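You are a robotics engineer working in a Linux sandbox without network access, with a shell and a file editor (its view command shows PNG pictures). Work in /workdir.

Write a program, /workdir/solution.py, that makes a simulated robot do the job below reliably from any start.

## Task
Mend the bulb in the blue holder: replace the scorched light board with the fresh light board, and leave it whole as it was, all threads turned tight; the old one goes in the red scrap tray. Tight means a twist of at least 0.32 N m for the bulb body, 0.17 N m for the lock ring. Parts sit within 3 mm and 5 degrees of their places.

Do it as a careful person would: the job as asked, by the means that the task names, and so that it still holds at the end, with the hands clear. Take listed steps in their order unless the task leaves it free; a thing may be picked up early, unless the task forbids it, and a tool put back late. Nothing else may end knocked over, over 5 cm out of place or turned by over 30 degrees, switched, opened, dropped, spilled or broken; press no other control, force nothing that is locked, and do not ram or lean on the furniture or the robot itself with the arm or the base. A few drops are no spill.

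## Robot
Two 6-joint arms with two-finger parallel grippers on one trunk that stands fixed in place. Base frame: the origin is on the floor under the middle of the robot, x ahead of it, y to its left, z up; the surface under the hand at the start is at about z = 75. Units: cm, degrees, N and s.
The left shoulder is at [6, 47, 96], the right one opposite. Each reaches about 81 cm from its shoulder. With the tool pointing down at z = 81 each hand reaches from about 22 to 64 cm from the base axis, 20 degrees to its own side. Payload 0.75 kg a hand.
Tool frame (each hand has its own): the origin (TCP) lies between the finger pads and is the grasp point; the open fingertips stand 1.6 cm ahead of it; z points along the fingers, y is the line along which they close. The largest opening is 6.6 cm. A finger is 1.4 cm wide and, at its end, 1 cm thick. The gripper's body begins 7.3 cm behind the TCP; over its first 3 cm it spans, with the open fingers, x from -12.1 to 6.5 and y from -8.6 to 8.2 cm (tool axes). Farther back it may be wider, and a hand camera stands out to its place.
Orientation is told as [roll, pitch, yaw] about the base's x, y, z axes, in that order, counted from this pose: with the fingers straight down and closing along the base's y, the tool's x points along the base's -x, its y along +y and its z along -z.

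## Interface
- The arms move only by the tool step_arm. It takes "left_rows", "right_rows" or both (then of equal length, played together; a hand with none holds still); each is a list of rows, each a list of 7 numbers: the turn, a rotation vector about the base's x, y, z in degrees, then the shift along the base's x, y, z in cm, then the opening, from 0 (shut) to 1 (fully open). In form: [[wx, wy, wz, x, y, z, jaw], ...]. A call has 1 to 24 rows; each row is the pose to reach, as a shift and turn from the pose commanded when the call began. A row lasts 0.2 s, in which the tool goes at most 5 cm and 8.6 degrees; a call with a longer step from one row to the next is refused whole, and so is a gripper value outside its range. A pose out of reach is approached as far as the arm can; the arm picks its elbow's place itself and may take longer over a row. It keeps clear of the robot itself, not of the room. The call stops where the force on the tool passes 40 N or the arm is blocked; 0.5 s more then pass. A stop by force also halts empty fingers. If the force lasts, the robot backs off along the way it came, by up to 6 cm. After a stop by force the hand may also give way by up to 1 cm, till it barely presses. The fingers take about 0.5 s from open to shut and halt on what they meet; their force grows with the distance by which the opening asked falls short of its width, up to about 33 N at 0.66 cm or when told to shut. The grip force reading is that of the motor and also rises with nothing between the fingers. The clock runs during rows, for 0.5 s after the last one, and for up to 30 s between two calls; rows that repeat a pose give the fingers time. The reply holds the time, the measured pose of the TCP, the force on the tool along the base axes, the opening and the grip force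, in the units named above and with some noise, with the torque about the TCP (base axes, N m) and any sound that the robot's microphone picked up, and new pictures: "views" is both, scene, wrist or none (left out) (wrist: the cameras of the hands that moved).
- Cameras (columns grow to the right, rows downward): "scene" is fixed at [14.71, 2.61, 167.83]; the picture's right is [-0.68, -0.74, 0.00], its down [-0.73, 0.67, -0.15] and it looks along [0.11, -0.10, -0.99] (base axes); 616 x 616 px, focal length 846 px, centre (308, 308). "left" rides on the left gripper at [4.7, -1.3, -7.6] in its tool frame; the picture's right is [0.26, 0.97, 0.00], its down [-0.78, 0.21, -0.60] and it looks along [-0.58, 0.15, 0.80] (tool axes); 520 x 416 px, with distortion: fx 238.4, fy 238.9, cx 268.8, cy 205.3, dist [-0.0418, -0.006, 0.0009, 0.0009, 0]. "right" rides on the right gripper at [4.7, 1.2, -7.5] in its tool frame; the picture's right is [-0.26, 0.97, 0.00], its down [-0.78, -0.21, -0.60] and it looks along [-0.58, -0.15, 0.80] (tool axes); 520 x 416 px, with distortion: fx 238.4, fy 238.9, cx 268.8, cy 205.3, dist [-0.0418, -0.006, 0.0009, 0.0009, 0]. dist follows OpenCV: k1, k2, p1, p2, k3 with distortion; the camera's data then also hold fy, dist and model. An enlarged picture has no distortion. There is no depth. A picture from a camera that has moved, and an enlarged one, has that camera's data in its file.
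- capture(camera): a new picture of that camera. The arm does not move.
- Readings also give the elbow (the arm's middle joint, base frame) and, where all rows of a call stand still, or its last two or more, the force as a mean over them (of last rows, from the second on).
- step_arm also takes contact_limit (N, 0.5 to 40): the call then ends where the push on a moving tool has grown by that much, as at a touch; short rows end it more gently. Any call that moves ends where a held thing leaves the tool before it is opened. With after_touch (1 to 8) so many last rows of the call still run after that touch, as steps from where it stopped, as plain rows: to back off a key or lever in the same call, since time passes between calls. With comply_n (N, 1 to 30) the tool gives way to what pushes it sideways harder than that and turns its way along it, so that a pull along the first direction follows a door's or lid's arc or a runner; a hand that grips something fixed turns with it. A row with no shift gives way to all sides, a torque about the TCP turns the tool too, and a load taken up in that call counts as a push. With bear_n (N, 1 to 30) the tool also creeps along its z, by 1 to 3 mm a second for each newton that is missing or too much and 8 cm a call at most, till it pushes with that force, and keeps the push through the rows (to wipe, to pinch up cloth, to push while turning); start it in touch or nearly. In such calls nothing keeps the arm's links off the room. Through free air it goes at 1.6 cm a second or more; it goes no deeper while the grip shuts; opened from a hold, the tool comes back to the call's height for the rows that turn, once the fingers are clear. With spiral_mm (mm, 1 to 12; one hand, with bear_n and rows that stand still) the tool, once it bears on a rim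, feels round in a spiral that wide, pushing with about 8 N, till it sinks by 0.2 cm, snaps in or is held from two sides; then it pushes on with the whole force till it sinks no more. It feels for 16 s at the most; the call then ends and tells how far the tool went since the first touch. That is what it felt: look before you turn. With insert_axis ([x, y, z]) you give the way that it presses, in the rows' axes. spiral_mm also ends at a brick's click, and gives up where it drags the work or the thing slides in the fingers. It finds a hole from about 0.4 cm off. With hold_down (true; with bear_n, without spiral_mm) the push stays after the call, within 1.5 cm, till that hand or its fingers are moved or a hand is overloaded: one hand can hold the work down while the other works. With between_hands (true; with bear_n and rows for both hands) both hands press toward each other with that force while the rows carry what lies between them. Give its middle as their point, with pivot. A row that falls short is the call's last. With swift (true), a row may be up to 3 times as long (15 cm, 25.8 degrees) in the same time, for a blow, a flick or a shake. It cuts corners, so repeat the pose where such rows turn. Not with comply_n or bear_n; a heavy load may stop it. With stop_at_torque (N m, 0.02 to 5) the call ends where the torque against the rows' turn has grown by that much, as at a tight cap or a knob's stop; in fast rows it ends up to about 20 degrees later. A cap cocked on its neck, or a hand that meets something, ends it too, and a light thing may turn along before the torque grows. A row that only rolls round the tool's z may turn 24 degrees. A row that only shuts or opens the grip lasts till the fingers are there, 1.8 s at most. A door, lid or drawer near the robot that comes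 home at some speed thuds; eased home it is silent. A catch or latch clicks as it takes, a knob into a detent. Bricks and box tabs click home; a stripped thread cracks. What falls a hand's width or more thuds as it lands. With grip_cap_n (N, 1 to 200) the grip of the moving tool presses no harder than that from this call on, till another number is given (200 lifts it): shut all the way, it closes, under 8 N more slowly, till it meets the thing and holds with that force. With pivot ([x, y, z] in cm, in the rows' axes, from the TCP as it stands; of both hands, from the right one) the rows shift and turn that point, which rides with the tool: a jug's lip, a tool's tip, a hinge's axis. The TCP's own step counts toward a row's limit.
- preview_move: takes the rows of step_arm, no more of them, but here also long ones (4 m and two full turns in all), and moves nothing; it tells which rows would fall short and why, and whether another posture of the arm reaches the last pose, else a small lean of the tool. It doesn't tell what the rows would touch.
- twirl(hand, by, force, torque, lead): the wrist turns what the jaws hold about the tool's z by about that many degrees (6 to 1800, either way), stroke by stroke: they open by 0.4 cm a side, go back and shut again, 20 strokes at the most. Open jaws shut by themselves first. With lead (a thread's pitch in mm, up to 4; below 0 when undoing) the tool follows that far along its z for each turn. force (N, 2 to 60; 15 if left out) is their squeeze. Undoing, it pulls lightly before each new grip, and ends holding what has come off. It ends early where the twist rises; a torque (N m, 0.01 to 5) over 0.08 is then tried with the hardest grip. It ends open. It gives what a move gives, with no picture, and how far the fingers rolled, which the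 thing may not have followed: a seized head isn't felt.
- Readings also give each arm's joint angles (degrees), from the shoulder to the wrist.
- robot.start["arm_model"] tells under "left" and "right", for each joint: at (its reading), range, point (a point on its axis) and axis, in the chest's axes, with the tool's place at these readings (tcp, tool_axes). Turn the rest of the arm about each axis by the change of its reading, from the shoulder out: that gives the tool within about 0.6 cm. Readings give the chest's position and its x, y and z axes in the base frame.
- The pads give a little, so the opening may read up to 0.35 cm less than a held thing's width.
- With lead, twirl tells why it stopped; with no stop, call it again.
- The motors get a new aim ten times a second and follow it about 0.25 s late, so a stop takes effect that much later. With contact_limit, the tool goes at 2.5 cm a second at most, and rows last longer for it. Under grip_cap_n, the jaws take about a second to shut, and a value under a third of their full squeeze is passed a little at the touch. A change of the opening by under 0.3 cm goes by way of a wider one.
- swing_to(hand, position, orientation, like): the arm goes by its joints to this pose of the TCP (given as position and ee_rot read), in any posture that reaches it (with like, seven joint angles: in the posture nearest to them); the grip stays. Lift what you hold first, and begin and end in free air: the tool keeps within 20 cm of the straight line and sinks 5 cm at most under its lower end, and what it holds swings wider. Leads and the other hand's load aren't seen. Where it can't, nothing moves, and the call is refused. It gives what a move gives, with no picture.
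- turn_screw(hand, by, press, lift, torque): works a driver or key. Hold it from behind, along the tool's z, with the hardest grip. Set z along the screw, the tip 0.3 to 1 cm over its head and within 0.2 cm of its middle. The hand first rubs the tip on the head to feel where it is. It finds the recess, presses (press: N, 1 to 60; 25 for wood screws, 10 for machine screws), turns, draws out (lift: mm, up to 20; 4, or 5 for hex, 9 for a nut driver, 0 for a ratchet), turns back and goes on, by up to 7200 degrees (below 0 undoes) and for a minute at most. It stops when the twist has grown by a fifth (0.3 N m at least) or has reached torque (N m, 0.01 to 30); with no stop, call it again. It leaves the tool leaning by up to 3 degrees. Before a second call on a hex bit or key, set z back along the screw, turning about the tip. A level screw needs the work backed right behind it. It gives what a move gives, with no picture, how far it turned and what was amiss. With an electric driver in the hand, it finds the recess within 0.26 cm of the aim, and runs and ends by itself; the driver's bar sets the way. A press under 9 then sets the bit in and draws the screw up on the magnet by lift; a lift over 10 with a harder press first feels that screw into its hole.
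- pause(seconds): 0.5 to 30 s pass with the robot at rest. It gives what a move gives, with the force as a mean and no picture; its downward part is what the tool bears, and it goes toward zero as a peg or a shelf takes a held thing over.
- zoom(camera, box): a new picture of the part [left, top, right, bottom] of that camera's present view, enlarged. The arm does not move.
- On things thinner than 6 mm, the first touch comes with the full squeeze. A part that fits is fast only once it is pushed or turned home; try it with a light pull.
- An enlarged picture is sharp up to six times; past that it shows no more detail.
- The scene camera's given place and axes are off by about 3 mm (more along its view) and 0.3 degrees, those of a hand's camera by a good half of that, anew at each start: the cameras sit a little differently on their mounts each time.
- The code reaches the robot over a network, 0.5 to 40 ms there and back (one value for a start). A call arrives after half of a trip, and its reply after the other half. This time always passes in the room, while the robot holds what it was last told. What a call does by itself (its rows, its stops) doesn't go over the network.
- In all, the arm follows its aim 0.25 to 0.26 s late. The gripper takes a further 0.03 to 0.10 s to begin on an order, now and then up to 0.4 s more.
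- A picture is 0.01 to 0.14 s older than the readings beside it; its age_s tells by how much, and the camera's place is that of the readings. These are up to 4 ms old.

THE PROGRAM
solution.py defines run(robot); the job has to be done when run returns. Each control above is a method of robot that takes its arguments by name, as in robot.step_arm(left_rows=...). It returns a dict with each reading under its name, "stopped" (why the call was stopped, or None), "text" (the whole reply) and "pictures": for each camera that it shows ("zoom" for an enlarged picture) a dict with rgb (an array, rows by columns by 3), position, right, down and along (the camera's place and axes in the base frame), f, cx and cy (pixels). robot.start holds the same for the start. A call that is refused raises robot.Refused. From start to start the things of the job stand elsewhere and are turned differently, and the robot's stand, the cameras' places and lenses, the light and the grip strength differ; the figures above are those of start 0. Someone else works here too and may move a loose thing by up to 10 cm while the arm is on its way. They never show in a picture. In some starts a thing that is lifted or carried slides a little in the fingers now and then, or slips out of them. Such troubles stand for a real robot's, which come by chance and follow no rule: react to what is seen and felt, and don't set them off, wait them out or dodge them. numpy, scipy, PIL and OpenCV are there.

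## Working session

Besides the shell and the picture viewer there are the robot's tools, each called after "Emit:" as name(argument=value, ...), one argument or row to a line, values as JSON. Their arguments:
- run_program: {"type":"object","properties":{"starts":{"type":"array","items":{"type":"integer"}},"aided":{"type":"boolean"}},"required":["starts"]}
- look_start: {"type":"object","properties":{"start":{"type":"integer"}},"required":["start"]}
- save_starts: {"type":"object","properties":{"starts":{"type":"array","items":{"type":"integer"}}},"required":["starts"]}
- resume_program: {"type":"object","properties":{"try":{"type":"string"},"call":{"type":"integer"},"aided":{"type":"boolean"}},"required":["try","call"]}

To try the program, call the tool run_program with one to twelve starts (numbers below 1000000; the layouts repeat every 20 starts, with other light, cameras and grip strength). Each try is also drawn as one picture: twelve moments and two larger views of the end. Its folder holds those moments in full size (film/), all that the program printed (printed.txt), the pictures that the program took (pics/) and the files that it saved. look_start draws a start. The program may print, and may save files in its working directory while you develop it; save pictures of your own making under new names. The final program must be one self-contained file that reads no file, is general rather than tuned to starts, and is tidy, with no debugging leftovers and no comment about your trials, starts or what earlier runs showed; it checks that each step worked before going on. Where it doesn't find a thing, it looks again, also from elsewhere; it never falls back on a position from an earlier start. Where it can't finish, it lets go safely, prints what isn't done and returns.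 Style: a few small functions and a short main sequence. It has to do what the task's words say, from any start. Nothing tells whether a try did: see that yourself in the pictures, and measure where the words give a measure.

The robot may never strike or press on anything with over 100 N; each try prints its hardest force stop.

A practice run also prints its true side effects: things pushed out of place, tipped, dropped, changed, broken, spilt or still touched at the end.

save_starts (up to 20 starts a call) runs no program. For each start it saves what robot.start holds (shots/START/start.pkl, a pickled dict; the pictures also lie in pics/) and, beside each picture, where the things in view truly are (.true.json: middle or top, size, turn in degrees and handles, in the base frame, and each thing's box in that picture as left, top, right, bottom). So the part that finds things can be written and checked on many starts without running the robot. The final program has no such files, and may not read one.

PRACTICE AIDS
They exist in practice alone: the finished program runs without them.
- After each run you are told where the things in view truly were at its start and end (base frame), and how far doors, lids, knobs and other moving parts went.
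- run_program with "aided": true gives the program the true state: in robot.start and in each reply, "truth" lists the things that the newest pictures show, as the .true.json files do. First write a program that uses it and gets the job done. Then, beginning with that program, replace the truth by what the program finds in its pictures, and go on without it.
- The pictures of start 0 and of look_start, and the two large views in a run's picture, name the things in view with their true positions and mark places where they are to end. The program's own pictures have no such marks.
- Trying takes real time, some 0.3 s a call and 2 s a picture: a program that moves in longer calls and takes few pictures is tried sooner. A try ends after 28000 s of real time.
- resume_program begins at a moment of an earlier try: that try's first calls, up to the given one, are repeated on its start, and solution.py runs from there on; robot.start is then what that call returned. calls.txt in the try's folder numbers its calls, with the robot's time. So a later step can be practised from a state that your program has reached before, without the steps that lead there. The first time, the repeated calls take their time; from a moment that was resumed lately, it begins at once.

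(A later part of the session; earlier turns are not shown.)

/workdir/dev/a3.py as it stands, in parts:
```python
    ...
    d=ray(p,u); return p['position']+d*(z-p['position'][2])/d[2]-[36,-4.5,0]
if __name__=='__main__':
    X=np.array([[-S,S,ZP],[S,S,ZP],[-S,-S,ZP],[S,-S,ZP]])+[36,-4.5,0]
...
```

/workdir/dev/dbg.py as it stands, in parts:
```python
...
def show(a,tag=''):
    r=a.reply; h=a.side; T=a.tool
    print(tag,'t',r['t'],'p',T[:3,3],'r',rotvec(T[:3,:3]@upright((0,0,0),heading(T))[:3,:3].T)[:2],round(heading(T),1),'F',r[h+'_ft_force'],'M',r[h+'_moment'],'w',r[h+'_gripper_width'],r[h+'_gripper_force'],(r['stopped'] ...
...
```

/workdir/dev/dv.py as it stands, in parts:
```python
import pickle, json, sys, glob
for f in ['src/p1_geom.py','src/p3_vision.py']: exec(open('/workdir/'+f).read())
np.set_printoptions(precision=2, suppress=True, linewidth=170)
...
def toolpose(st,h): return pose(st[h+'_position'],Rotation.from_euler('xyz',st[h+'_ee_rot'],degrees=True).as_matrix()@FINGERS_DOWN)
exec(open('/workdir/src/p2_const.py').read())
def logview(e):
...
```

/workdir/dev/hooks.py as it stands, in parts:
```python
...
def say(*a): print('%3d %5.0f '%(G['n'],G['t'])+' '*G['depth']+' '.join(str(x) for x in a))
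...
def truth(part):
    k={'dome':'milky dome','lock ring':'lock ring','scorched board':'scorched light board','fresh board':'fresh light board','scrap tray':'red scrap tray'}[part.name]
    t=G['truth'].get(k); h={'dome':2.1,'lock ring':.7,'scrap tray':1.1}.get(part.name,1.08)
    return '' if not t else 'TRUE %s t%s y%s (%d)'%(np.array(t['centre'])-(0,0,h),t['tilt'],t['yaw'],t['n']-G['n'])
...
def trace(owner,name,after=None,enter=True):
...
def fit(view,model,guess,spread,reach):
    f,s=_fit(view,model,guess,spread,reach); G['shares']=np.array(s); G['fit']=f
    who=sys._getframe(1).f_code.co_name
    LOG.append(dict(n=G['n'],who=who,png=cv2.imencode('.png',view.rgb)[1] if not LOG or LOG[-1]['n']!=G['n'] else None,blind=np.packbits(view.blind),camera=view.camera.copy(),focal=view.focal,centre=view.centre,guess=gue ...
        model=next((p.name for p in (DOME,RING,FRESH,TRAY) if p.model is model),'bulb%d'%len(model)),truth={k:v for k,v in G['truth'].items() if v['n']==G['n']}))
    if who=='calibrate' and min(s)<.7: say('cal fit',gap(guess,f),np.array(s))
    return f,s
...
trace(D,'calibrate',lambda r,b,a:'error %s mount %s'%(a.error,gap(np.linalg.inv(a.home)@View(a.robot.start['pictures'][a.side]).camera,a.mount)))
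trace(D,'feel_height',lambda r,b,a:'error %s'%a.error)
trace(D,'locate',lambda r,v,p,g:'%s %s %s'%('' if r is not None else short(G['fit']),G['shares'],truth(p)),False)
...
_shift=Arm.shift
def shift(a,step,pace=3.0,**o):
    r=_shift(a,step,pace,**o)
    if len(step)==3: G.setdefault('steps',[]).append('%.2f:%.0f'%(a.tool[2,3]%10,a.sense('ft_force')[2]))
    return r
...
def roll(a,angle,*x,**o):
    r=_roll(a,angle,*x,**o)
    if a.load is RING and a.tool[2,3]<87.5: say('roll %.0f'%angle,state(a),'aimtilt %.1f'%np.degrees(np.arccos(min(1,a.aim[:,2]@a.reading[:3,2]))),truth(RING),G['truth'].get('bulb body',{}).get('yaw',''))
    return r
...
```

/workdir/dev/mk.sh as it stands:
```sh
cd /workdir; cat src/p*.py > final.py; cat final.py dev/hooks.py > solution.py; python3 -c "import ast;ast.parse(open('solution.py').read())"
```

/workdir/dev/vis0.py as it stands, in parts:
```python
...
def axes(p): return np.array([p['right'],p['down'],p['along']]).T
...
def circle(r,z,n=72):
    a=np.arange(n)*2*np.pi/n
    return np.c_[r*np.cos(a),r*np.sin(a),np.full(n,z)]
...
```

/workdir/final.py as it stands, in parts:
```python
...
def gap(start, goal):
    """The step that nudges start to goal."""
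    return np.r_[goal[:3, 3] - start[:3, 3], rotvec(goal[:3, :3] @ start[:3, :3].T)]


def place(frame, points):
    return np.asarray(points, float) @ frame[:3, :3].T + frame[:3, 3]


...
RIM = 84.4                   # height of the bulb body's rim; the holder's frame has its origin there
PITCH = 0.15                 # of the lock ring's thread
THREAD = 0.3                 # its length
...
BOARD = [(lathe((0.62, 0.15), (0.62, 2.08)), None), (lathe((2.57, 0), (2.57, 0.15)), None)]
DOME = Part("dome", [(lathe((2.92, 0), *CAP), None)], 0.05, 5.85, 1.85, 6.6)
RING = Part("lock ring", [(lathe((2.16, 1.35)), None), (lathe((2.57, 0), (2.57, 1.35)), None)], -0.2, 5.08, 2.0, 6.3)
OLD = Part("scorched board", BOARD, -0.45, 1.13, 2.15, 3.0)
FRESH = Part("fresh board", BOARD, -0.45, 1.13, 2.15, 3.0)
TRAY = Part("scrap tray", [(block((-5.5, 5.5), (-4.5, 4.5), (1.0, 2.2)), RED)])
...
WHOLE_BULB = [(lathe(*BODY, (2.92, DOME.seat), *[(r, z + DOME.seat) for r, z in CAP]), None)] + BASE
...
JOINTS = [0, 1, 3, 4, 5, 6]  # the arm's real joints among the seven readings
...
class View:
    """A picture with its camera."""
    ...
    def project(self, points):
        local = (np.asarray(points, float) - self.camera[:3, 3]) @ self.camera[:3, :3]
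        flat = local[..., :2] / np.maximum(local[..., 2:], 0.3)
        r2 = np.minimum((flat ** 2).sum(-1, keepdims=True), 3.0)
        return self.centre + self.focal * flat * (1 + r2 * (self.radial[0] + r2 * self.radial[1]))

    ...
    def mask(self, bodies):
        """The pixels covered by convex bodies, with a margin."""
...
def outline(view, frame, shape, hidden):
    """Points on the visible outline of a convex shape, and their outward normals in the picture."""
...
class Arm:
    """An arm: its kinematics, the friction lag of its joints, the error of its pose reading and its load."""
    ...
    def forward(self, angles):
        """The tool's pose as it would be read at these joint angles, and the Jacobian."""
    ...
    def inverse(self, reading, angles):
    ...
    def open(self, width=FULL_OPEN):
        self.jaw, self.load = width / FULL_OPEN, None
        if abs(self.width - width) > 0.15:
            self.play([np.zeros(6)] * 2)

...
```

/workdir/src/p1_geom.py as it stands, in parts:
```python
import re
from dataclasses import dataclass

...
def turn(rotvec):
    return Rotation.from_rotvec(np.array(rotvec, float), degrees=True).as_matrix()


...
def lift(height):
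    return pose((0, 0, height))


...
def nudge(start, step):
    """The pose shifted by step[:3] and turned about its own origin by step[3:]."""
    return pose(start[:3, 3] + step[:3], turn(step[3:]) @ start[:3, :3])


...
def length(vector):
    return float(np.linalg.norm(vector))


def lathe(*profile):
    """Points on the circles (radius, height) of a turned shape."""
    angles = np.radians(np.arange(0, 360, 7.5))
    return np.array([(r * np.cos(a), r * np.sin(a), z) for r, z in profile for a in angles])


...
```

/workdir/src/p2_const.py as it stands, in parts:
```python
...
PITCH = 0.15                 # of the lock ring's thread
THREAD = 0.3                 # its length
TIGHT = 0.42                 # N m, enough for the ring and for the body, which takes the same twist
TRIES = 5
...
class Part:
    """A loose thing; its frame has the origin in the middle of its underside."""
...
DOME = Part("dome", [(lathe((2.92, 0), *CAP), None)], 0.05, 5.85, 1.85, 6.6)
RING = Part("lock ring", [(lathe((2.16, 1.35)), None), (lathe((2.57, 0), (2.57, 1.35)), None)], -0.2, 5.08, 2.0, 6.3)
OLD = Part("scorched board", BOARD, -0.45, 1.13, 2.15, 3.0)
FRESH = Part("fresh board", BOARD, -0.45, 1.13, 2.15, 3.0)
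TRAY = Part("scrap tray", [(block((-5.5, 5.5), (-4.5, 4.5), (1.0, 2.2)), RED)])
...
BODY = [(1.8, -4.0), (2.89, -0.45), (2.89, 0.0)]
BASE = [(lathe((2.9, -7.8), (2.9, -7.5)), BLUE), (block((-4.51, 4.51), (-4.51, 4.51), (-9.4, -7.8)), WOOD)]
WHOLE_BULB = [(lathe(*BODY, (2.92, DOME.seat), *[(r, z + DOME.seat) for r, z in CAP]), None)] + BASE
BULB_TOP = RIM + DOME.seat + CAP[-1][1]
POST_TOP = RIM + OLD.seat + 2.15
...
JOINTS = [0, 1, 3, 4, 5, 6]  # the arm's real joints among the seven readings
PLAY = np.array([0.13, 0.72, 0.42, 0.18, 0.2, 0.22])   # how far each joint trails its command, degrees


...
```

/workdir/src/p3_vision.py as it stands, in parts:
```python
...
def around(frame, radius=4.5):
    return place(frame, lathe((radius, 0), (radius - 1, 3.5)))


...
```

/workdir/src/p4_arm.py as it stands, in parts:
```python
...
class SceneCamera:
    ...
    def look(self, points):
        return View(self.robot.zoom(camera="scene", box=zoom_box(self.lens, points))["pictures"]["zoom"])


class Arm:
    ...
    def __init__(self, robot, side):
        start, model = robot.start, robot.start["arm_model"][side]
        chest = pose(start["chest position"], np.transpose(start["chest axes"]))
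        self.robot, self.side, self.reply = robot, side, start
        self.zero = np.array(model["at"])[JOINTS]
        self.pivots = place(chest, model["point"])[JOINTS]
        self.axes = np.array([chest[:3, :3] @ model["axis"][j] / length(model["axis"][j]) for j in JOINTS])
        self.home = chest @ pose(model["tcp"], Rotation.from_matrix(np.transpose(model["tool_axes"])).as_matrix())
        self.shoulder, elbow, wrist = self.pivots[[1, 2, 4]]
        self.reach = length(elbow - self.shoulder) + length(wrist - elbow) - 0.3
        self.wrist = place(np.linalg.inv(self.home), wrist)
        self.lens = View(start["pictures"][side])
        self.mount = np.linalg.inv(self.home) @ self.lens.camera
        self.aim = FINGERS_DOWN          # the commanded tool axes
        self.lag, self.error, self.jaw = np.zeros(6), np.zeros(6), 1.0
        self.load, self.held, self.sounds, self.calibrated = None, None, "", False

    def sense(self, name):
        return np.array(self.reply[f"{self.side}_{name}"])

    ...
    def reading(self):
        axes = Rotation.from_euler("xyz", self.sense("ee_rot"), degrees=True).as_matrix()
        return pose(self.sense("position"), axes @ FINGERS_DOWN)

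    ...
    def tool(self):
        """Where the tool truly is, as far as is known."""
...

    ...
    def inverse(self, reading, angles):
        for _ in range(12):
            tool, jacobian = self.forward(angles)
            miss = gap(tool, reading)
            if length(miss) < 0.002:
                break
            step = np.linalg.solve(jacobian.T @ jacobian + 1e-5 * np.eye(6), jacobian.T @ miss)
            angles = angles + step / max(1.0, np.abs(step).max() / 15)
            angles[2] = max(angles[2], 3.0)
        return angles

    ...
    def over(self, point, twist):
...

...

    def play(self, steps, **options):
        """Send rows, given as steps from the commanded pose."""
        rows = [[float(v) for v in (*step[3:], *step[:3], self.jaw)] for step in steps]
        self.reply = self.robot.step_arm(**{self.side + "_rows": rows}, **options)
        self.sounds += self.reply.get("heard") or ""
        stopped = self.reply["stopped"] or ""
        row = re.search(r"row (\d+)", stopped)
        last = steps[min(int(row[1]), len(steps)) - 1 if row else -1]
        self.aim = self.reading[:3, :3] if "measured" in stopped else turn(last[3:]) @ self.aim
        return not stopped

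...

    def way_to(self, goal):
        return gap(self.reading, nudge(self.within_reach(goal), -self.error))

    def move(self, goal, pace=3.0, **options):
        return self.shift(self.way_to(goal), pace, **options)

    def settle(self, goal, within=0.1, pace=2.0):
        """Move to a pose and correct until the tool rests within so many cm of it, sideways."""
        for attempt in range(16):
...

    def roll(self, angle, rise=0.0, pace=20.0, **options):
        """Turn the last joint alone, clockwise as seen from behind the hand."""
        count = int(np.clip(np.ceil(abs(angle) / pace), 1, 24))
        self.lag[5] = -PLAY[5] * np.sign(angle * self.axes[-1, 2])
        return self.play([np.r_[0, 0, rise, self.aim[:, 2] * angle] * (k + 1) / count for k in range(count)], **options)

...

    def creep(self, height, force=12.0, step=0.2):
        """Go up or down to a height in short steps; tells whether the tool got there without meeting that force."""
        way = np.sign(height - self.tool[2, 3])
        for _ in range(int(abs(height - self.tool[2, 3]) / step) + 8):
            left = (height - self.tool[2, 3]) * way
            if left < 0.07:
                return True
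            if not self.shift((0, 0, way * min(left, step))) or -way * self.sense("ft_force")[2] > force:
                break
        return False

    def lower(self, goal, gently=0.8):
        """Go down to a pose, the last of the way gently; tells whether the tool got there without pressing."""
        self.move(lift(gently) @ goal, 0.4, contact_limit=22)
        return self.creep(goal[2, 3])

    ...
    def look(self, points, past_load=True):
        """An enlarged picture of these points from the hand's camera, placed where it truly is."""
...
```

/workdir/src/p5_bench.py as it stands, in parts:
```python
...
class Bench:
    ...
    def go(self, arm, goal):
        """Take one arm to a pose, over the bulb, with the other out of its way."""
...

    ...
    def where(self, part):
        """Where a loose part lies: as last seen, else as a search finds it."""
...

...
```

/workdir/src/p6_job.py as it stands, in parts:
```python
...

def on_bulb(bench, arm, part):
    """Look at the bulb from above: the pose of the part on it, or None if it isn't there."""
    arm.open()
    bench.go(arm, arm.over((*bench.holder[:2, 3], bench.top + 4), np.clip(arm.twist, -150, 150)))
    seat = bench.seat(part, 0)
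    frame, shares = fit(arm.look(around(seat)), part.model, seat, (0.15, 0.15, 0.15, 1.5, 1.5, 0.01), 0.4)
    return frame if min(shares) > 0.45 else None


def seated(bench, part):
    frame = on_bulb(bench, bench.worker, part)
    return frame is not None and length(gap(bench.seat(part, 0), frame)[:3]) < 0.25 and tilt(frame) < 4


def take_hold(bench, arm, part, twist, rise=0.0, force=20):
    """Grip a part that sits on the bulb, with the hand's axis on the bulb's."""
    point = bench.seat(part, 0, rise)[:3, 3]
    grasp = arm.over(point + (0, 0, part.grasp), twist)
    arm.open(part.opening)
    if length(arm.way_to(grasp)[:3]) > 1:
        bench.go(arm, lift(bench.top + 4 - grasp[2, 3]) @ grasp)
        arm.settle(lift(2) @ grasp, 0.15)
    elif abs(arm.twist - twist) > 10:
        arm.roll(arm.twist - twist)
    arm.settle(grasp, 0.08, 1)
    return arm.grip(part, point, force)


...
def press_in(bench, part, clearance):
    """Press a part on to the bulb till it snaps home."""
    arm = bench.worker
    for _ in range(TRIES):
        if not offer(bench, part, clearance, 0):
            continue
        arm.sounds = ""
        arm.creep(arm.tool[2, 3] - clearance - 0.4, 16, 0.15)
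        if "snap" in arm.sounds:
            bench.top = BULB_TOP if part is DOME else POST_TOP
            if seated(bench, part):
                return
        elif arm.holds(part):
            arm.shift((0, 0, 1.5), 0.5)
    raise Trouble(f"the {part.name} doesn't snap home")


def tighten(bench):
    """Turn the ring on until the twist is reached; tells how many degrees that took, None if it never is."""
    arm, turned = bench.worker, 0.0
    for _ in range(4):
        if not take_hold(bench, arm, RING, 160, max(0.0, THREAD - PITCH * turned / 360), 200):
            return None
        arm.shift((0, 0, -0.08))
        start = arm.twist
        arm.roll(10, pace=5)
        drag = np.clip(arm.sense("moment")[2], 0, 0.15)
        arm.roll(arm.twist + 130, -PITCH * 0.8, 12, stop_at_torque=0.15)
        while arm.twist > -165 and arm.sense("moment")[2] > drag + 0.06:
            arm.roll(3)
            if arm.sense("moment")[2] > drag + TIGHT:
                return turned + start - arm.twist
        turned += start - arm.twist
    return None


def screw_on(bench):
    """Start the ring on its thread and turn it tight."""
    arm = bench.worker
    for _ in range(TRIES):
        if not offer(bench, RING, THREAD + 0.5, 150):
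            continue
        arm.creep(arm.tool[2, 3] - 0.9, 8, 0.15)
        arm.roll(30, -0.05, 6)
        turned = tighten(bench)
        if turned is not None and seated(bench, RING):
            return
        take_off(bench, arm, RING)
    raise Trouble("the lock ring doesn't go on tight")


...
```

Emit:
run_program(
  starts=[0,6],
  aided=true,
)

```text
start 0: the program ran to its end; ended at 187 s after 104 calls; force stops 0; side effects: none; picture: runs/023_start0/film.png
truly, at the start (base frame, cm): bulb body middle [36.0, -4.5, 80.8], turned -90.0 degrees; fresh light board middle [33.1, -18.3, 76.1], turned 46.0 degrees; milky dome middle [36.0, -4.5, 86.6], turned -90.0 degrees; red scrap tray top [39.3, 11.3, 75.4], turned -108.0 degrees; red scrap tray middle [39.3, 11.3, 76.1], turned -108.0 degrees; spring stand iron plug middle [53.7, -14.0, 80.1], turned 90.0 degrees; iron strip switch middle [53.6, -2.5, 78.1], turned to -12.0 degrees (shut -12.0, open 12.0); short stand iron plug middle [53.7, -8.0, 80.1], turned 90.0 degrees; empty bulb housing middle [60.1, 22.8, 76.9], turned 71.0 degrees; worn green sponge middle [66.8, 3.8, 78.0]; spring stand iron cord middle [67.1, -4.8, 78.0]; teal sponge middle [69.7, 11.4, 78.3]; short stand iron cord middle [68.1, -6.3, 77.1]; bottle cap middle [76.6, 10.8, 91.3], turned -90.0 degrees; spare led board middle [72.0, -0.1, 79.3], turned -93.0 degrees; flux brush middle [69.1, -8.9, 77.0], turned -85.0 degrees
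truly, at the end (base frame, cm): bulb body middle [36.0, -4.5, 80.8], turned -90.0 degrees; fresh light board middle [33.1, -18.3, 76.1], turned 46.0 degrees; milky dome middle [36.0, -4.5, 86.6], turned -90.0 degrees; red scrap tray top [39.3, 11.3, 75.4], turned -108.0 degrees; red scrap tray middle [39.3, 11.3, 76.1], turned -108.0 degrees; spring stand iron plug middle [53.7, -14.0, 80.1], turned 90.0 degrees; empty bulb housing middle [60.1, 22.8, 76.9], turned 71.0 degrees; short stand iron plug middle [53.7, -8.0, 80.1], turned 90.0 degrees; red probe lead middle [55.5, 56.2, 75.3]; desoldering pump middle [65.6, 32.5, 76.3], turned -173.0 degrees
truly, parts that move: iron strip switch turns from -12 (shut) to 12 (open) degrees: -12 at the start, -12 to -12 on the way, -12 at the end

start 6: the program ran to its end; ended at 189 s after 104 calls; force stops 0; side effects: none; picture: runs/023_start6/film.png
truly, at the start (base frame, cm): fresh light board middle [45.5, -20.4, 76.1], turned -33.0 degrees; milky dome middle [46.0, -4.5, 86.6], turned -90.0 degrees; red scrap tray top [43.9, 11.6, 75.4], turned -75.0 degrees; red scrap tray middle [43.9, 11.6, 76.1], turned -75.0 degrees; spring stand iron plug middle [63.7, -14.0, 80.1], turned 90.0 degrees; short stand iron plug middle [63.7, -8.0, 80.1], turned 90.0 degrees; iron strip switch middle [63.6, -2.5, 78.1], turned to -12.0 degrees (shut -12.0, open 12.0)
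truly, at the end (base frame, cm): fresh light board middle [45.5, -20.4, 76.1], turned -33.0 degrees; milky dome middle [46.0, -4.5, 86.6], turned -90.0 degrees; red scrap tray top [43.9, 11.6, 75.4], turned -75.0 degrees; red scrap tray middle [43.9, 11.6, 76.1], turned -75.0 degrees; spring stand iron plug middle [63.7, -14.0, 80.1], turned 90.0 degrees
truly, parts that move: iron strip switch turns from -12 (shut) to 12 (open) degrees: -12 at the start, -12 to -12 on the way, -12 at the end
```

```bash
cd /workdir; cat > dev/sag.py <<'E'
import pickle
exec(open('/workdir/final.py').read())
np.set_printoptions(precision=2,suppress=True,linewidth=200)
class R: pass
for s in (0,6):
    D,st=pickle.load(open(f'/workdir/runs/023_start{s}/sag.pkl','rb'))
    r=R(); r.start=st
    for side in ('left','right'):
        a=Arm(r,side); d=[x for x in D if x['side']==side]
        mis=np.array([gap(a.forward(x['q'][JOINTS])[0],x['read']) for x in d])
        print(s,side,'model mismatch mean',mis.mean(0),'sd',mis.std(0),'max',np.abs(mis).max(0))
        for k in range(7):
            blk=d[7*k+2:7*k+7]
            off=np.array([a.inverse(x['cmd'],x['q'][JOINTS])-a.inverse(x['read'],x['q'][JOINTS]) for x in blk])
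            q=blk[0]['q'][JOINTS]; J=a.forward(q)[1]
            # blk1: all -, blk2: + - + - + -, blk3: - + - + - +, blk4: all +
            hi=np.array([off[2,0],off[3,1],off[2,2],off[3,3],off[2,4],off[3,5]]); lo=off[1]
            print('  q',q[[1,2,4]],'arm',np.degrees(-J[2,1:3]),'mid',(hi+lo)/2,'play',(hi-lo)/2)
E
python3 dev/sag.py
```

```text
0 left model mismatch mean [ 0.01  0.    0.02 -0.   -0.01  0.03] sd [0.03 0.02 0.03 0.04 0.04 0.05] max [0.07 0.07 0.07 0.11 0.1  0.13]
  q [  2.  112.6  69.2] arm [32.96 25.96] mid [ 0.09 -0.68 -0.37  0.08  0.05  0.03] play [0.16 0.43 0.54 0.15 0.21 0.12]
  q [16.4 93.3 74.4] arm [41.   26.82] mid [-0.05 -0.96 -0.31  0.13 -0.2  -0.15] play [0.24 0.73 0.58 0.12 0.18 0.39]
  q [32.5 70.1 81.5] arm [48.99 27.85] mid [-0.02 -1.24 -0.4   0.14  0.11 -0.02] play [0.1  0.73 0.24 0.34 0.38 0.11]
  q [39.7 57.8 86.9] arm [51.95 28.21] mid [ 0.07 -1.07 -0.71 -0.1   0.13  0.12] play [ 0.07  0.82  0.54  0.21  0.25 -0.06]
  q [45.8 47.  91.8] arm [54.02 28.36] mid [-0.07 -1.31 -0.51  0.19 -0.06  0.03] play [0.11 0.88 0.44 0.1  0.19 0.18]
  q [51.1 39.2 94.2] arm [55.52 28.43] mid [ 0.05 -1.31 -0.55 -0.05 -0.15  0.21] play [0.05 1.04 0.11 0.32 0.24 0.05]
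  q [32.5 69.9 81.7] arm [49.02 27.88] mid [-0.09 -1.02 -0.59  0.2   0.08 -0.14] play [0.15 0.73 0.62 0.13 0.17 0.25]
0 right model mismatch mean [0.   0.01 0.01 0.01 0.   0.01] sd [0.03 0.02 0.03 0.04 0.04 0.05] max [0.06 0.08 0.1  0.11 0.09 0.1 ]
  q [  1.8 112.8  69.3] arm [32.81 25.92] mid [-0.1  -0.83 -0.38 -0.13  0.01 -0.07] play [0.07 0.52 0.49 0.14 0.08 0.25]
  q [16.2 93.6 74.1] arm [40.96 26.87] mid [-0.07 -1.13 -0.38  0.08  0.08 -0.08] play [0.19 0.63 0.1  0.08 0.33 0.41]
  q [32.5 70.1 81.6] arm [48.96 27.82] mid [-0.1  -1.15 -0.36  0.04 -0.07 -0.09] play [0.13 0.93 0.25 0.04 0.23 0.37]
  q [39.6 57.8 86.7] arm [52.03 28.32] mid [-0.04 -1.29 -0.6   0.09 -0.04 -0.14] play [0.16 0.79 0.18 0.15 0.25 0.29]
  q [45.8 47.2 91.8] arm [53.95 28.29] mid [ 0.02 -1.44 -0.34 -0.01 -0.23  0.1 ] play [0.09 0.82 0.43 0.3  0.04 0.14]
  q [50.7 39.5 94. ] arm [55.52 28.54] mid [ 0.03 -1.21 -0.48 -0.14 -0.03 -0.06] play [0.06 0.93 0.43 0.2  0.04 0.21]
  q [32.6 70.1 81.6] arm [48.95 27.77] mid [-0.01 -1.12 -0.54  0.14  0.01 -0.03] play [0.13 0.81 0.07 0.14 0.15 0.15]
6 left model mismatch mean [-0.    0.01  0.    0.01  0.01  0.  ] sd [0.03 0.03 0.03 0.05 0.05 0.05] max [0.05 0.06 0.07 0.12 0.11 0.11]
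  q [  2.1 112.6  69.3] arm [32.93 25.88] mid [-0.05 -0.89 -0.33  0.14  0.09 -0.2 ] play [0.34 0.71 0.29 0.09 0.35 0.06]
  q [16.3 93.4 74.1] arm [41.05 26.91] mid [-0.09 -0.9  -0.71 -0.03  0.19 -0.01] play [0.12 0.69 0.45 0.03 0.18 0.23]
  q [32.4 70.3 81.5] arm [48.92 27.82] mid [-0.03 -1.2  -0.28  0.04 -0.12 -0.01] play [0.14 0.85 0.45 0.24 0.18 0.17]
  q [39.4 58.1 86.4] arm [52.04 28.39] mid [ 0.08 -1.37 -0.17  0.06 -0.27  0.07] play [ 0.22  1.1  -0.04  0.03  0.52  0.35]
  q [45.3 47.5 91.4] arm [54.02 28.51] mid [-0.11 -1.48  0.19  0.14 -0.22  0.04] play [0.17 1.15 0.09 0.15 0.34 0.18]
  q [51.1 39.4 94.4] arm [55.36 28.28] mid [ 0.01 -1.28 -0.38 -0.05  0.09  0.24] play [ 0.12  0.94 -0.15  0.14  0.36  0.17]
  q [32.7 69.5 82.1] arm [49.05 27.84] mid [-0.01 -1.24 -0.55 -0.07 -0.02 -0.  ] play [0.09 0.77 0.23 0.08 0.32 0.2 ]
6 right model mismatch mean [ 0.    0.    0.01 -0.   -0.01  0.01] sd [0.03 0.02 0.04 0.06 0.05 0.05] max [0.08 0.06 0.08 0.12 0.14 0.11]
  q [  2.2 112.5  69.4] arm [32.94 25.83] mid [ 0.02 -0.88 -0.24  0.03 -0.07  0.13] play [0.24 0.68 0.3  0.31 0.42 0.18]
  q [16.3 93.4 74.2] arm [41.02 26.88] mid [-0.1  -0.96 -0.38 -0.   -0.04  0.17] play [0.19 0.78 0.45 0.07 0.1  0.29]
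  q [32.5 70.3 81.4] arm [48.94 27.79] mid [ 0.02 -1.01 -0.64  0.09 -0.07 -0.03] play [0.28 0.85 0.35 0.19 0.27 0.15]
  q [39.7 57.7 86.8] arm [52.03 28.28] mid [ 0.02 -1.31  0.04 -0.03 -0.2   0.13] play [ 0.09  1.07  0.81  0.17 -0.03  0.03]
  q [45.4 47.5 91.5] arm [53.97 28.43] mid [-0.16 -1.49 -0.08  0.14 -0.11 -0.02] play [0.21 1.   0.26 0.05 0.25 0.11]
  q [50.5 39.8 93.8] arm [55.5  28.56] mid [ 0.1  -1.07 -0.41  0.08 -0.09  0.06] play [ 0.16  1.29  0.51  0.2  -0.   -0.05]
  q [32.4 70.4 81.6] arm [48.83 27.72] mid [ 0.15 -1.16 -0.43  0.06 -0.07 -0.07] play [0.22 0.91 0.38 0.18 0.16 0.12]
```

```bash
cd /workdir; cat > dev/show.py <<'E'
import sys,pickle
exec(open('/workdir/final.py').read())
def mkview(L,e):
    png=next(x['png'] for x in L if x['n']==e['n'] and x['png'] is not None)
    rgb=cv2.imdecode(png,1); c=e['camera']
    v=View(dict(rgb=rgb,position=c[:3,3],right=c[:3,0],down=c[:3,1],along=c[:3,2],f=e['focal'][0],fy=e['focal'][1],cx=e['centre'][0],cy=e['centre'][1]))
    v.blind=np.unpackbits(e['blind'])[:rgb.shape[0]*rgb.shape[1]].reshape(rgb.shape[:2]); return v
def model_of(e):
    return {'dome':DOME.model,'lock ring':RING.model,'fresh board':BOARD,'scrap tray':TRAY.model,'bulb2':WHOLE_BULB[::2],'bulb3':WHOLE_BULB}.get(e['model']) or e.get('shapes')
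def draw(v,model,frame,col=(255,0,0),im=None):
    im=v.rgb.copy() if im is None else im; hid=v.blind
    for sh,t in model:
        p,_=outline(v,frame,sh,hid); hid=hid|v.mask([place(frame,sh)])
        for x,y in v.project(place(frame,p))[::2]: cv2.circle(im,(int(x),int(y)),1,col,-1)
    return im
def sheet_of(ims,cols,out,h=416):
    ims=[cv2.resize(i,(int(h*1.25),h)) if i.shape[0]!=i.shape[1] else cv2.copyMakeBorder(cv2.resize(i,(h,h)),0,0,0,int(h*1.25)-h,0) for i in ims]
    ims+=[ims[0]*0]*(-len(ims)%cols)
    cv2.imwrite(out,np.vstack([np.hstack(ims[i:i+cols]) for i in range(0,len(ims),cols)])[...,::-1])
if __name__=='__main__':
    L=pickle.load(open(f'/workdir/runs/{sys.argv[1]}/log.pkl','rb')); ims=[]
    for n in map(int,sys.argv[2:]):
        es=[e for e in L if e['n']==n]; v=mkview(L,es[0]); im=v.rgb.copy()
        for e in es: im=draw(mkview(L,e),model_of(e),e['fit'],im=im)
        cv2.putText(im,f"{n} {e['who']}",(5,20),0,.6,(0,255,0),2); ims.append(im)
    sheet_of(ims,min(3,len(ims)),'/workdir/pics/show.png')
E
python3 dev/show.py 019_start0 212 214 235 256 259 82
```

```text
(no output)
```

View /workdir/pics/show.png

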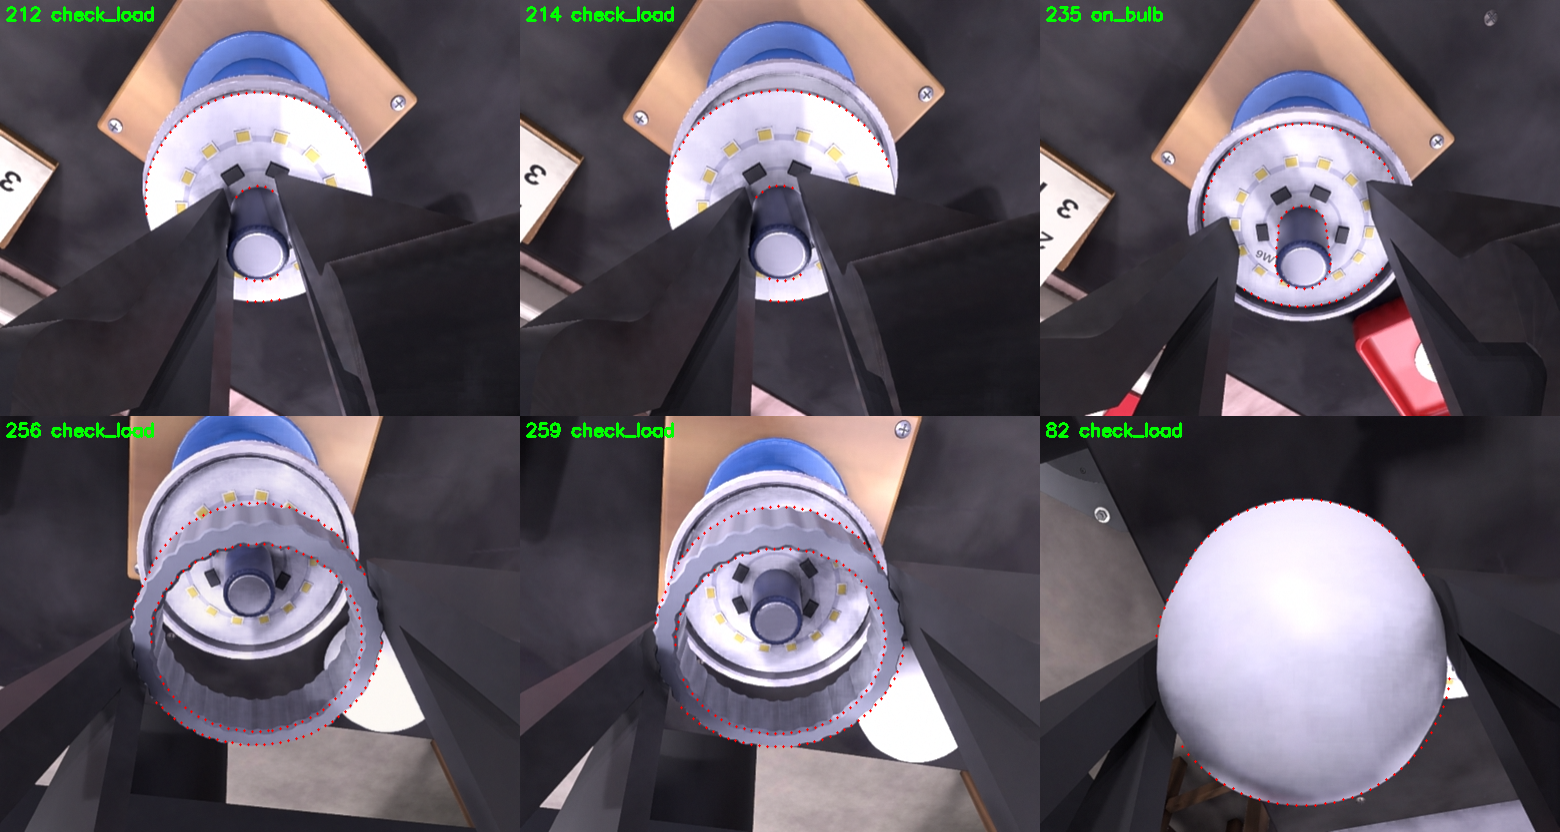

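```bash
cd /workdir; python3 - <<'E'
def sub(path, a, b):
    s=open(path).read(); assert s.count(a)==1,(path,a,s.count(a)); open(path,'w').write(s.replace(a,b))
def between(path,a,b,new):
    s=open(path).read(); i=s.index(a); j=s.index(b,i); open(path,'w').write(s[:i]+new+s[j:])
sub('src/p1_geom.py','import re\n','')
c='src/p2_const.py'
sub(c,'''PLAY = np.array([0.13, 0.72, 0.42, 0.18, 0.2, 0.22])   # how far each joint trails its command, degrees
''','')
sub(c,'-0.2, 5.08, 2.0, 6.3)','-0.2, 5.08, 2.0, 6.6)')
sub(c,'OLD = Part("scorched board", BOARD, -0.45, 1.13, 2.15, 3.0)','OLD = Part("scorched board", BOARD, -0.45, 1.13, 2.15, 2.8)')
sub(c,'FRESH = Part("fresh board", BOARD, -0.45, 1.13, 2.15, 3.0)','FRESH = Part("fresh board", BOARD, -0.45, 1.13, 2.15, 2.8)')
sub(c,'BULB_TOP =','OPEN_BULB = [(lathe(*BODY), None)] + BASE\nBULB_TOP =')
sub(c,'TIGHT = 0.42                 # N m, enough for the ring and for the body, which takes the same twist','TIGHT = 0.5                  # N m as read: enough for the ring and for the body, which takes the same twist')
a='src/p4_arm.py'
sub(a,'length(wrist - elbow) - 0.3','length(wrist - elbow) - 1.0')
between(a,'    def play(','    def way_to','''    def friction(self, angles):
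        """How far each joint trails its command through friction, and how far it sags, in degrees."""
        lever = -np.degrees(self.forward(angles)[1][2, 1])
        return np.array([0.14, 0.017 * lever, 0.36, 0.16, 0.21, 0.2]), np.array([0, 0.024 * lever, 0.4, 0, 0, 0])

    def command(self, angles, lag):
        """The commanded pose at which the joints rest at these angles; lag is in shares of their friction."""
        trail, sag = self.friction(angles)
        return self.forward(angles + lag * trail - sag)[0]

    def play(self, steps, **options):
        """Send rows, given as steps from the commanded pose; tells whether they all ran."""
        rows = [[float(v) for v in (*step[3:], *step[:3], self.jaw)] for step in steps]
        self.reply = self.robot.step_arm(**{self.side + "_rows": rows}, **options)
        self.sounds += self.reply.get("heard") or ""
        self.aim = turn(steps[-1][3:]) @ self.aim
        if "measured" in (self.reply["stopped"] or ""):
            self.aim, self.lag = self.reading[:3, :3], np.divide(*self.friction(self.joints)[::-1])
        elif self.reply["stopped"] or "out of reach" in self.reply["text"]:
            self.aim = self.command(self.joints, self.lag)[:3, :3]
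        return not self.reply["stopped"]

    def shift(self, step, pace=2.5, **options):
        """Move by a step in a straight line, pace cm a row, taking up each joint's lag on the way."""
        step = np.r_[step, np.zeros(6 - len(step))]
        count = int(np.clip(np.ceil(max(length(step[:3]) / pace, length(step[3:]) / 5)), 1, 23))
        first = angles = turned = self.joints
        origin, base = self.forward(first)[0], self.command(first, self.lag)
        lag, way, steps = self.lag, np.zeros(6), []
        for share in np.arange(1, count + 1) / count:
            angles = self.inverse(nudge(origin, step * share), angles)
            going = np.abs(angles - turned) > (0.03, 0.05, 0.08, 0.12, 0.12, 0.3)
            way = np.where(going, np.sign(angles - turned), way)
            lag = np.where(going & (way * lag < 1), way, lag)
            turned = np.where(going, angles, turned)
            steps.append(gap(base, self.command(angles, lag)))
        self.lag = lag
        done = self.play([steps[0] / 2] * (length(steps[0][:3]) > 3.5) + steps, **options)
        last = self.joints
        moved = np.abs(last - first) > (0.1, 0.2, 0.25, 0.3, 0.35, 0.3)
        way = np.where(np.abs(last - first) < 3, np.sign(last - first), way)
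        if done:
            self.lag = np.where(moved, way, np.clip(lag + (angles - last) / self.friction(last)[0], -2, 2))
        return done

''')
sub(a,'def move(self, goal, pace=3.0','def move(self, goal, pace=2.5')
sub(a,'self.lag[5] = -PLAY[5] * np.sign(angle * self.axes[-1, 2])','self.lag[5] = -np.sign(angle * self.axes[-1, 2])')
sub(a,'angles[2] = max(angles[2], 3.0)','angles[2] = max(angles[2], 14.0)')
between(a,'    def creep(','    def lower','''    def creep(self, height, force=12.0, step=0.2, until=None):
        """Go up or down to a height in short steps; tells whether it got there before that force or sound came."""
        way, self.sounds = np.sign(height - self.tool[2, 3]), ""
        for _ in range(int(abs(height - self.tool[2, 3]) / step) + 8):
            left = (height - self.tool[2, 3]) * way
            if left < 0.07:
                return True
            free = self.shift((0, 0, way * min(left, step))) and -way * self.sense("ft_force")[2] < force
            if not free or until and until in self.sounds:
                break
        return False

''')
j='src/p6_job.py'
between(j,'def on_bulb','def seated','''def realign(bench, arm):
    """Refine an arm's error by a look at the bulb from just over it."""
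    view = arm.look(around(bench.holder, 5))
    model = WHOLE_BULB if bench.top == BULB_TOP else OPEN_BULB
    frame, shares = fit(view, model, bench.holder, (0.3, 0.3, 0.1, 0.3, 0.3, 0.3), 0.5)
    if shares[0] > 0.5 and shares[2] > 0.6:
        arm.error[:2] -= gap(bench.holder, frame)[:2]


def on_bulb(bench, arm, part):
    """Let go and look at the bulb from above: the pose of the part on it, or None if it isn't there."""
    arm.open(part.opening)
    bench.go(arm, arm.over((*bench.holder[:2, 3], bench.top + 4), np.clip(arm.twist, -150, 150)))
    arm.open()
    seat = bench.seat(part, 0)
    frame, shares = fit(arm.look(around(seat)), part.model, seat, (0.15, 0.15, 0.15, 1.5, 1.5, 0.01), 0.4)
    return frame if min(shares) > 0.45 else None


''')
sub(j,'''        arm.settle(lift(2) @ grasp, 0.15)
''','''        arm.settle(lift(2) @ grasp, 0.15)
        realign(bench, arm)
''')
sub(j,'''            return False
        arm.settle(arm.carrying''','''            return False
        realign(bench, arm)
        arm.settle(arm.carrying''')
sub(j,'''        arm.sounds = ""
        arm.creep(arm.tool[2, 3] - clearance - 0.4, 16, 0.15)
''','''        arm.creep(arm.tool[2, 3] - clearance - 0.4, 16, 0.15, "snap")
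''')
between(j,'def tighten','def screw_on','''def tighten(bench, arm):
    """Turn the ring on until the twist is reached; tells whether it ran down its thread and got tight."""
    turned, whole = 0.0, 360 * THREAD / PITCH
    for _ in range(5):
        if not take_hold(bench, arm, RING, 160, max(0.0, THREAD - PITCH * turned / 360), 200):
            break
        arm.shift((0, 0, -0.08))
        turned += arm.twist
        run = min(300, whole - 110 - turned + arm.twist)
        if run > 20:
            arm.roll(run, -PITCH * run / 360, 12, stop_at_torque=0.35)
        for _ in range(110):
            if arm.sense("moment")[2] > TIGHT:
                return turned - arm.twist > 0.7 * whole
            if arm.twist < -160:
                break
            arm.roll(8 if arm.sense("moment")[2] < 0.2 else 3)
        turned -= arm.twist
    return False


''')
sub(j,'''        turned = tighten(bench)
        if turned is not None and seated(bench, RING):''','''        if tighten(bench, arm) and seated(bench, RING):''')
h='dev/hooks.py'
sub(h,"def shift(a,step,pace=3.0,**o):","def shift(a,step,pace=2.5,**o):")
sub(h,"trace(D,'feel_height'","trace(D,'realign',lambda r,b,a:'%s %s err %s'%(gap(b.holder,G['fit']),G['shares'],a.error[:3]),False)\ntrace(D,'feel_height'")
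sub(h,"    if a.load is RING and a.tool[2,3]<87.5: say(","    if a.load is RING and a.tool[2,3]<87.5 and (abs(angle)>10 or a.sense('moment')[2]>.15): say(")
sub(h,"'bulb%d'%len(model)),","'bulb%d'%len(model) if model is not OPEN_BULB else 'open'),shapes=model,")
sub(h,"truth(RING),G['truth'].get('bulb body',{}).get('yaw',''))","truth(RING),'' if G['truth'].get('bulb body',{}).get('yaw',-90)==-90 else 'BODY %s'%G['truth']['bulb body']['yaw'])")
E
sh dev/mk.sh
```

```text
(no output)
```

Emit:
run_program(
  starts=[0],
  aided=true,
)

```text
start 0: the program ran to its end; ended at 793 s after 695 calls; force stops 2, the hardest at 51 N; side effects: none; picture: runs/024_start0/film.png
truly, at the start (base frame, cm): bulb body middle [36.0, -4.5, 80.8], turned -90.0 degrees; fresh light board middle [33.1, -18.3, 76.1], turned 46.0 degrees; milky dome middle [36.0, -4.5, 86.6], turned -90.0 degrees; red scrap tray top [39.3, 11.3, 75.4], turned -108.0 degrees; red scrap tray middle [39.3, 11.3, 76.1], turned -108.0 degrees; spring stand iron plug middle [53.7, -14.0, 80.1], turned 90.0 degrees; iron strip switch middle [53.6, -2.5, 78.1], turned to -12.0 degrees (shut -12.0, open 12.0); short stand iron plug middle [53.7, -8.0, 80.1], turned 90.0 degrees; empty bulb housing middle [60.1, 22.8, 76.9], turned 71.0 degrees; worn green sponge middle [66.8, 3.8, 78.0]; spring stand iron cord middle [67.1, -4.8, 78.0]; teal sponge middle [69.7, 11.4, 78.3]; short stand iron cord middle [68.1, -6.3, 77.1]; bottle cap middle [76.6, 10.8, 91.3], turned -90.0 degrees; spare led board middle [72.0, -0.1, 79.3], turned -93.0 degrees; flux brush middle [69.1, -8.9, 77.0], turned -85.0 degrees
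truly, at the end (base frame, cm): bulb body middle [36.0, -4.5, 80.8], turned -88.0 degrees; fresh light board middle [36.0, -4.5, 85.1], turned 105.0 degrees; milky dome middle [36.0, -4.5, 86.6], turned -10.0 degrees; scorched light board middle [39.2, 11.4, 76.5], turned -48.0 degrees; red scrap tray top [39.3, 11.3, 75.4], turned -108.0 degrees; red probe lead middle [55.5, 56.2, 75.3]; red scrap tray middle [39.3, 11.3, 76.1], turned -108.0 degrees; spring stand iron plug middle [53.7, -14.0, 80.1], turned 90.0 degrees
truly, parts that move: iron strip switch turns from -12 (shut) to 12 (open) degrees: -12 at the start, -12 to -12 on the way, -12 at the end
 75. ] t0 y124.0 (0)
661   763   creep [76.69] True 6.73:2 | tool [ 28.87 -13.32  76.73] t0.5 tw138 F[-0.6 -0.7  1.7] Mz0.07 w6.61 
663   765  < fetch = True 
667   770  < check_load right = True held [ 0.27  0.01 -0.25 -0.12  3.13 -0.  ] [0.86] -> [35.91 -5.42 87.45] t4.2 TRUE [35.7 -4.9 87.3] t3 y-11.0 (0)
668   770  < realign  right = None [ 0.16  0.2   0.06 -0.02 -0.01 -0.48] [0.   1.   0.98] err [ 0.34  0.06 -0.52]
670   771  < check_load right = True held [ 0.27  0.01 -0.25 -0.45  3.72 -0.01] [0.75] -> [36.19 -5.09 86.5 ] t0.8 TRUE [35.8 -4.7 86.4] t2 y-10.0 (0)
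671   771  < realign  right = None [ 0.31  0.18  0.03  0.01  0.03 -0.79] [0.   1.   0.98] err [ 0.34  0.06 -0.52]
690   786  HEARD snap
690   786  creep [85.70 16 0.15 snap] False 6.80:2 6.75:4 6.74:4 6.67:6 6.47:4 6.37:7 6.35:8 6.30:8 6.25:9 6.18:10 6.08:12 6.00:13 | tool [36.51 -4.88 86.  ] t4.9 tw3 F[ 3.2  2.9 12.8] Mz0.06 w5.82 TRUE [36.  -4.5 84.5] t0 y-10.0 (0)
694   789  < on_bulb  right = [36.24 -5.02 84.45] t2.2 fit [ 0.09  0.16  0.   -1.47  1.62  0.  ] [0.95] TRUE [36.  -4.5 84.5] t0 y-10.0 (0)
695   793 END
```

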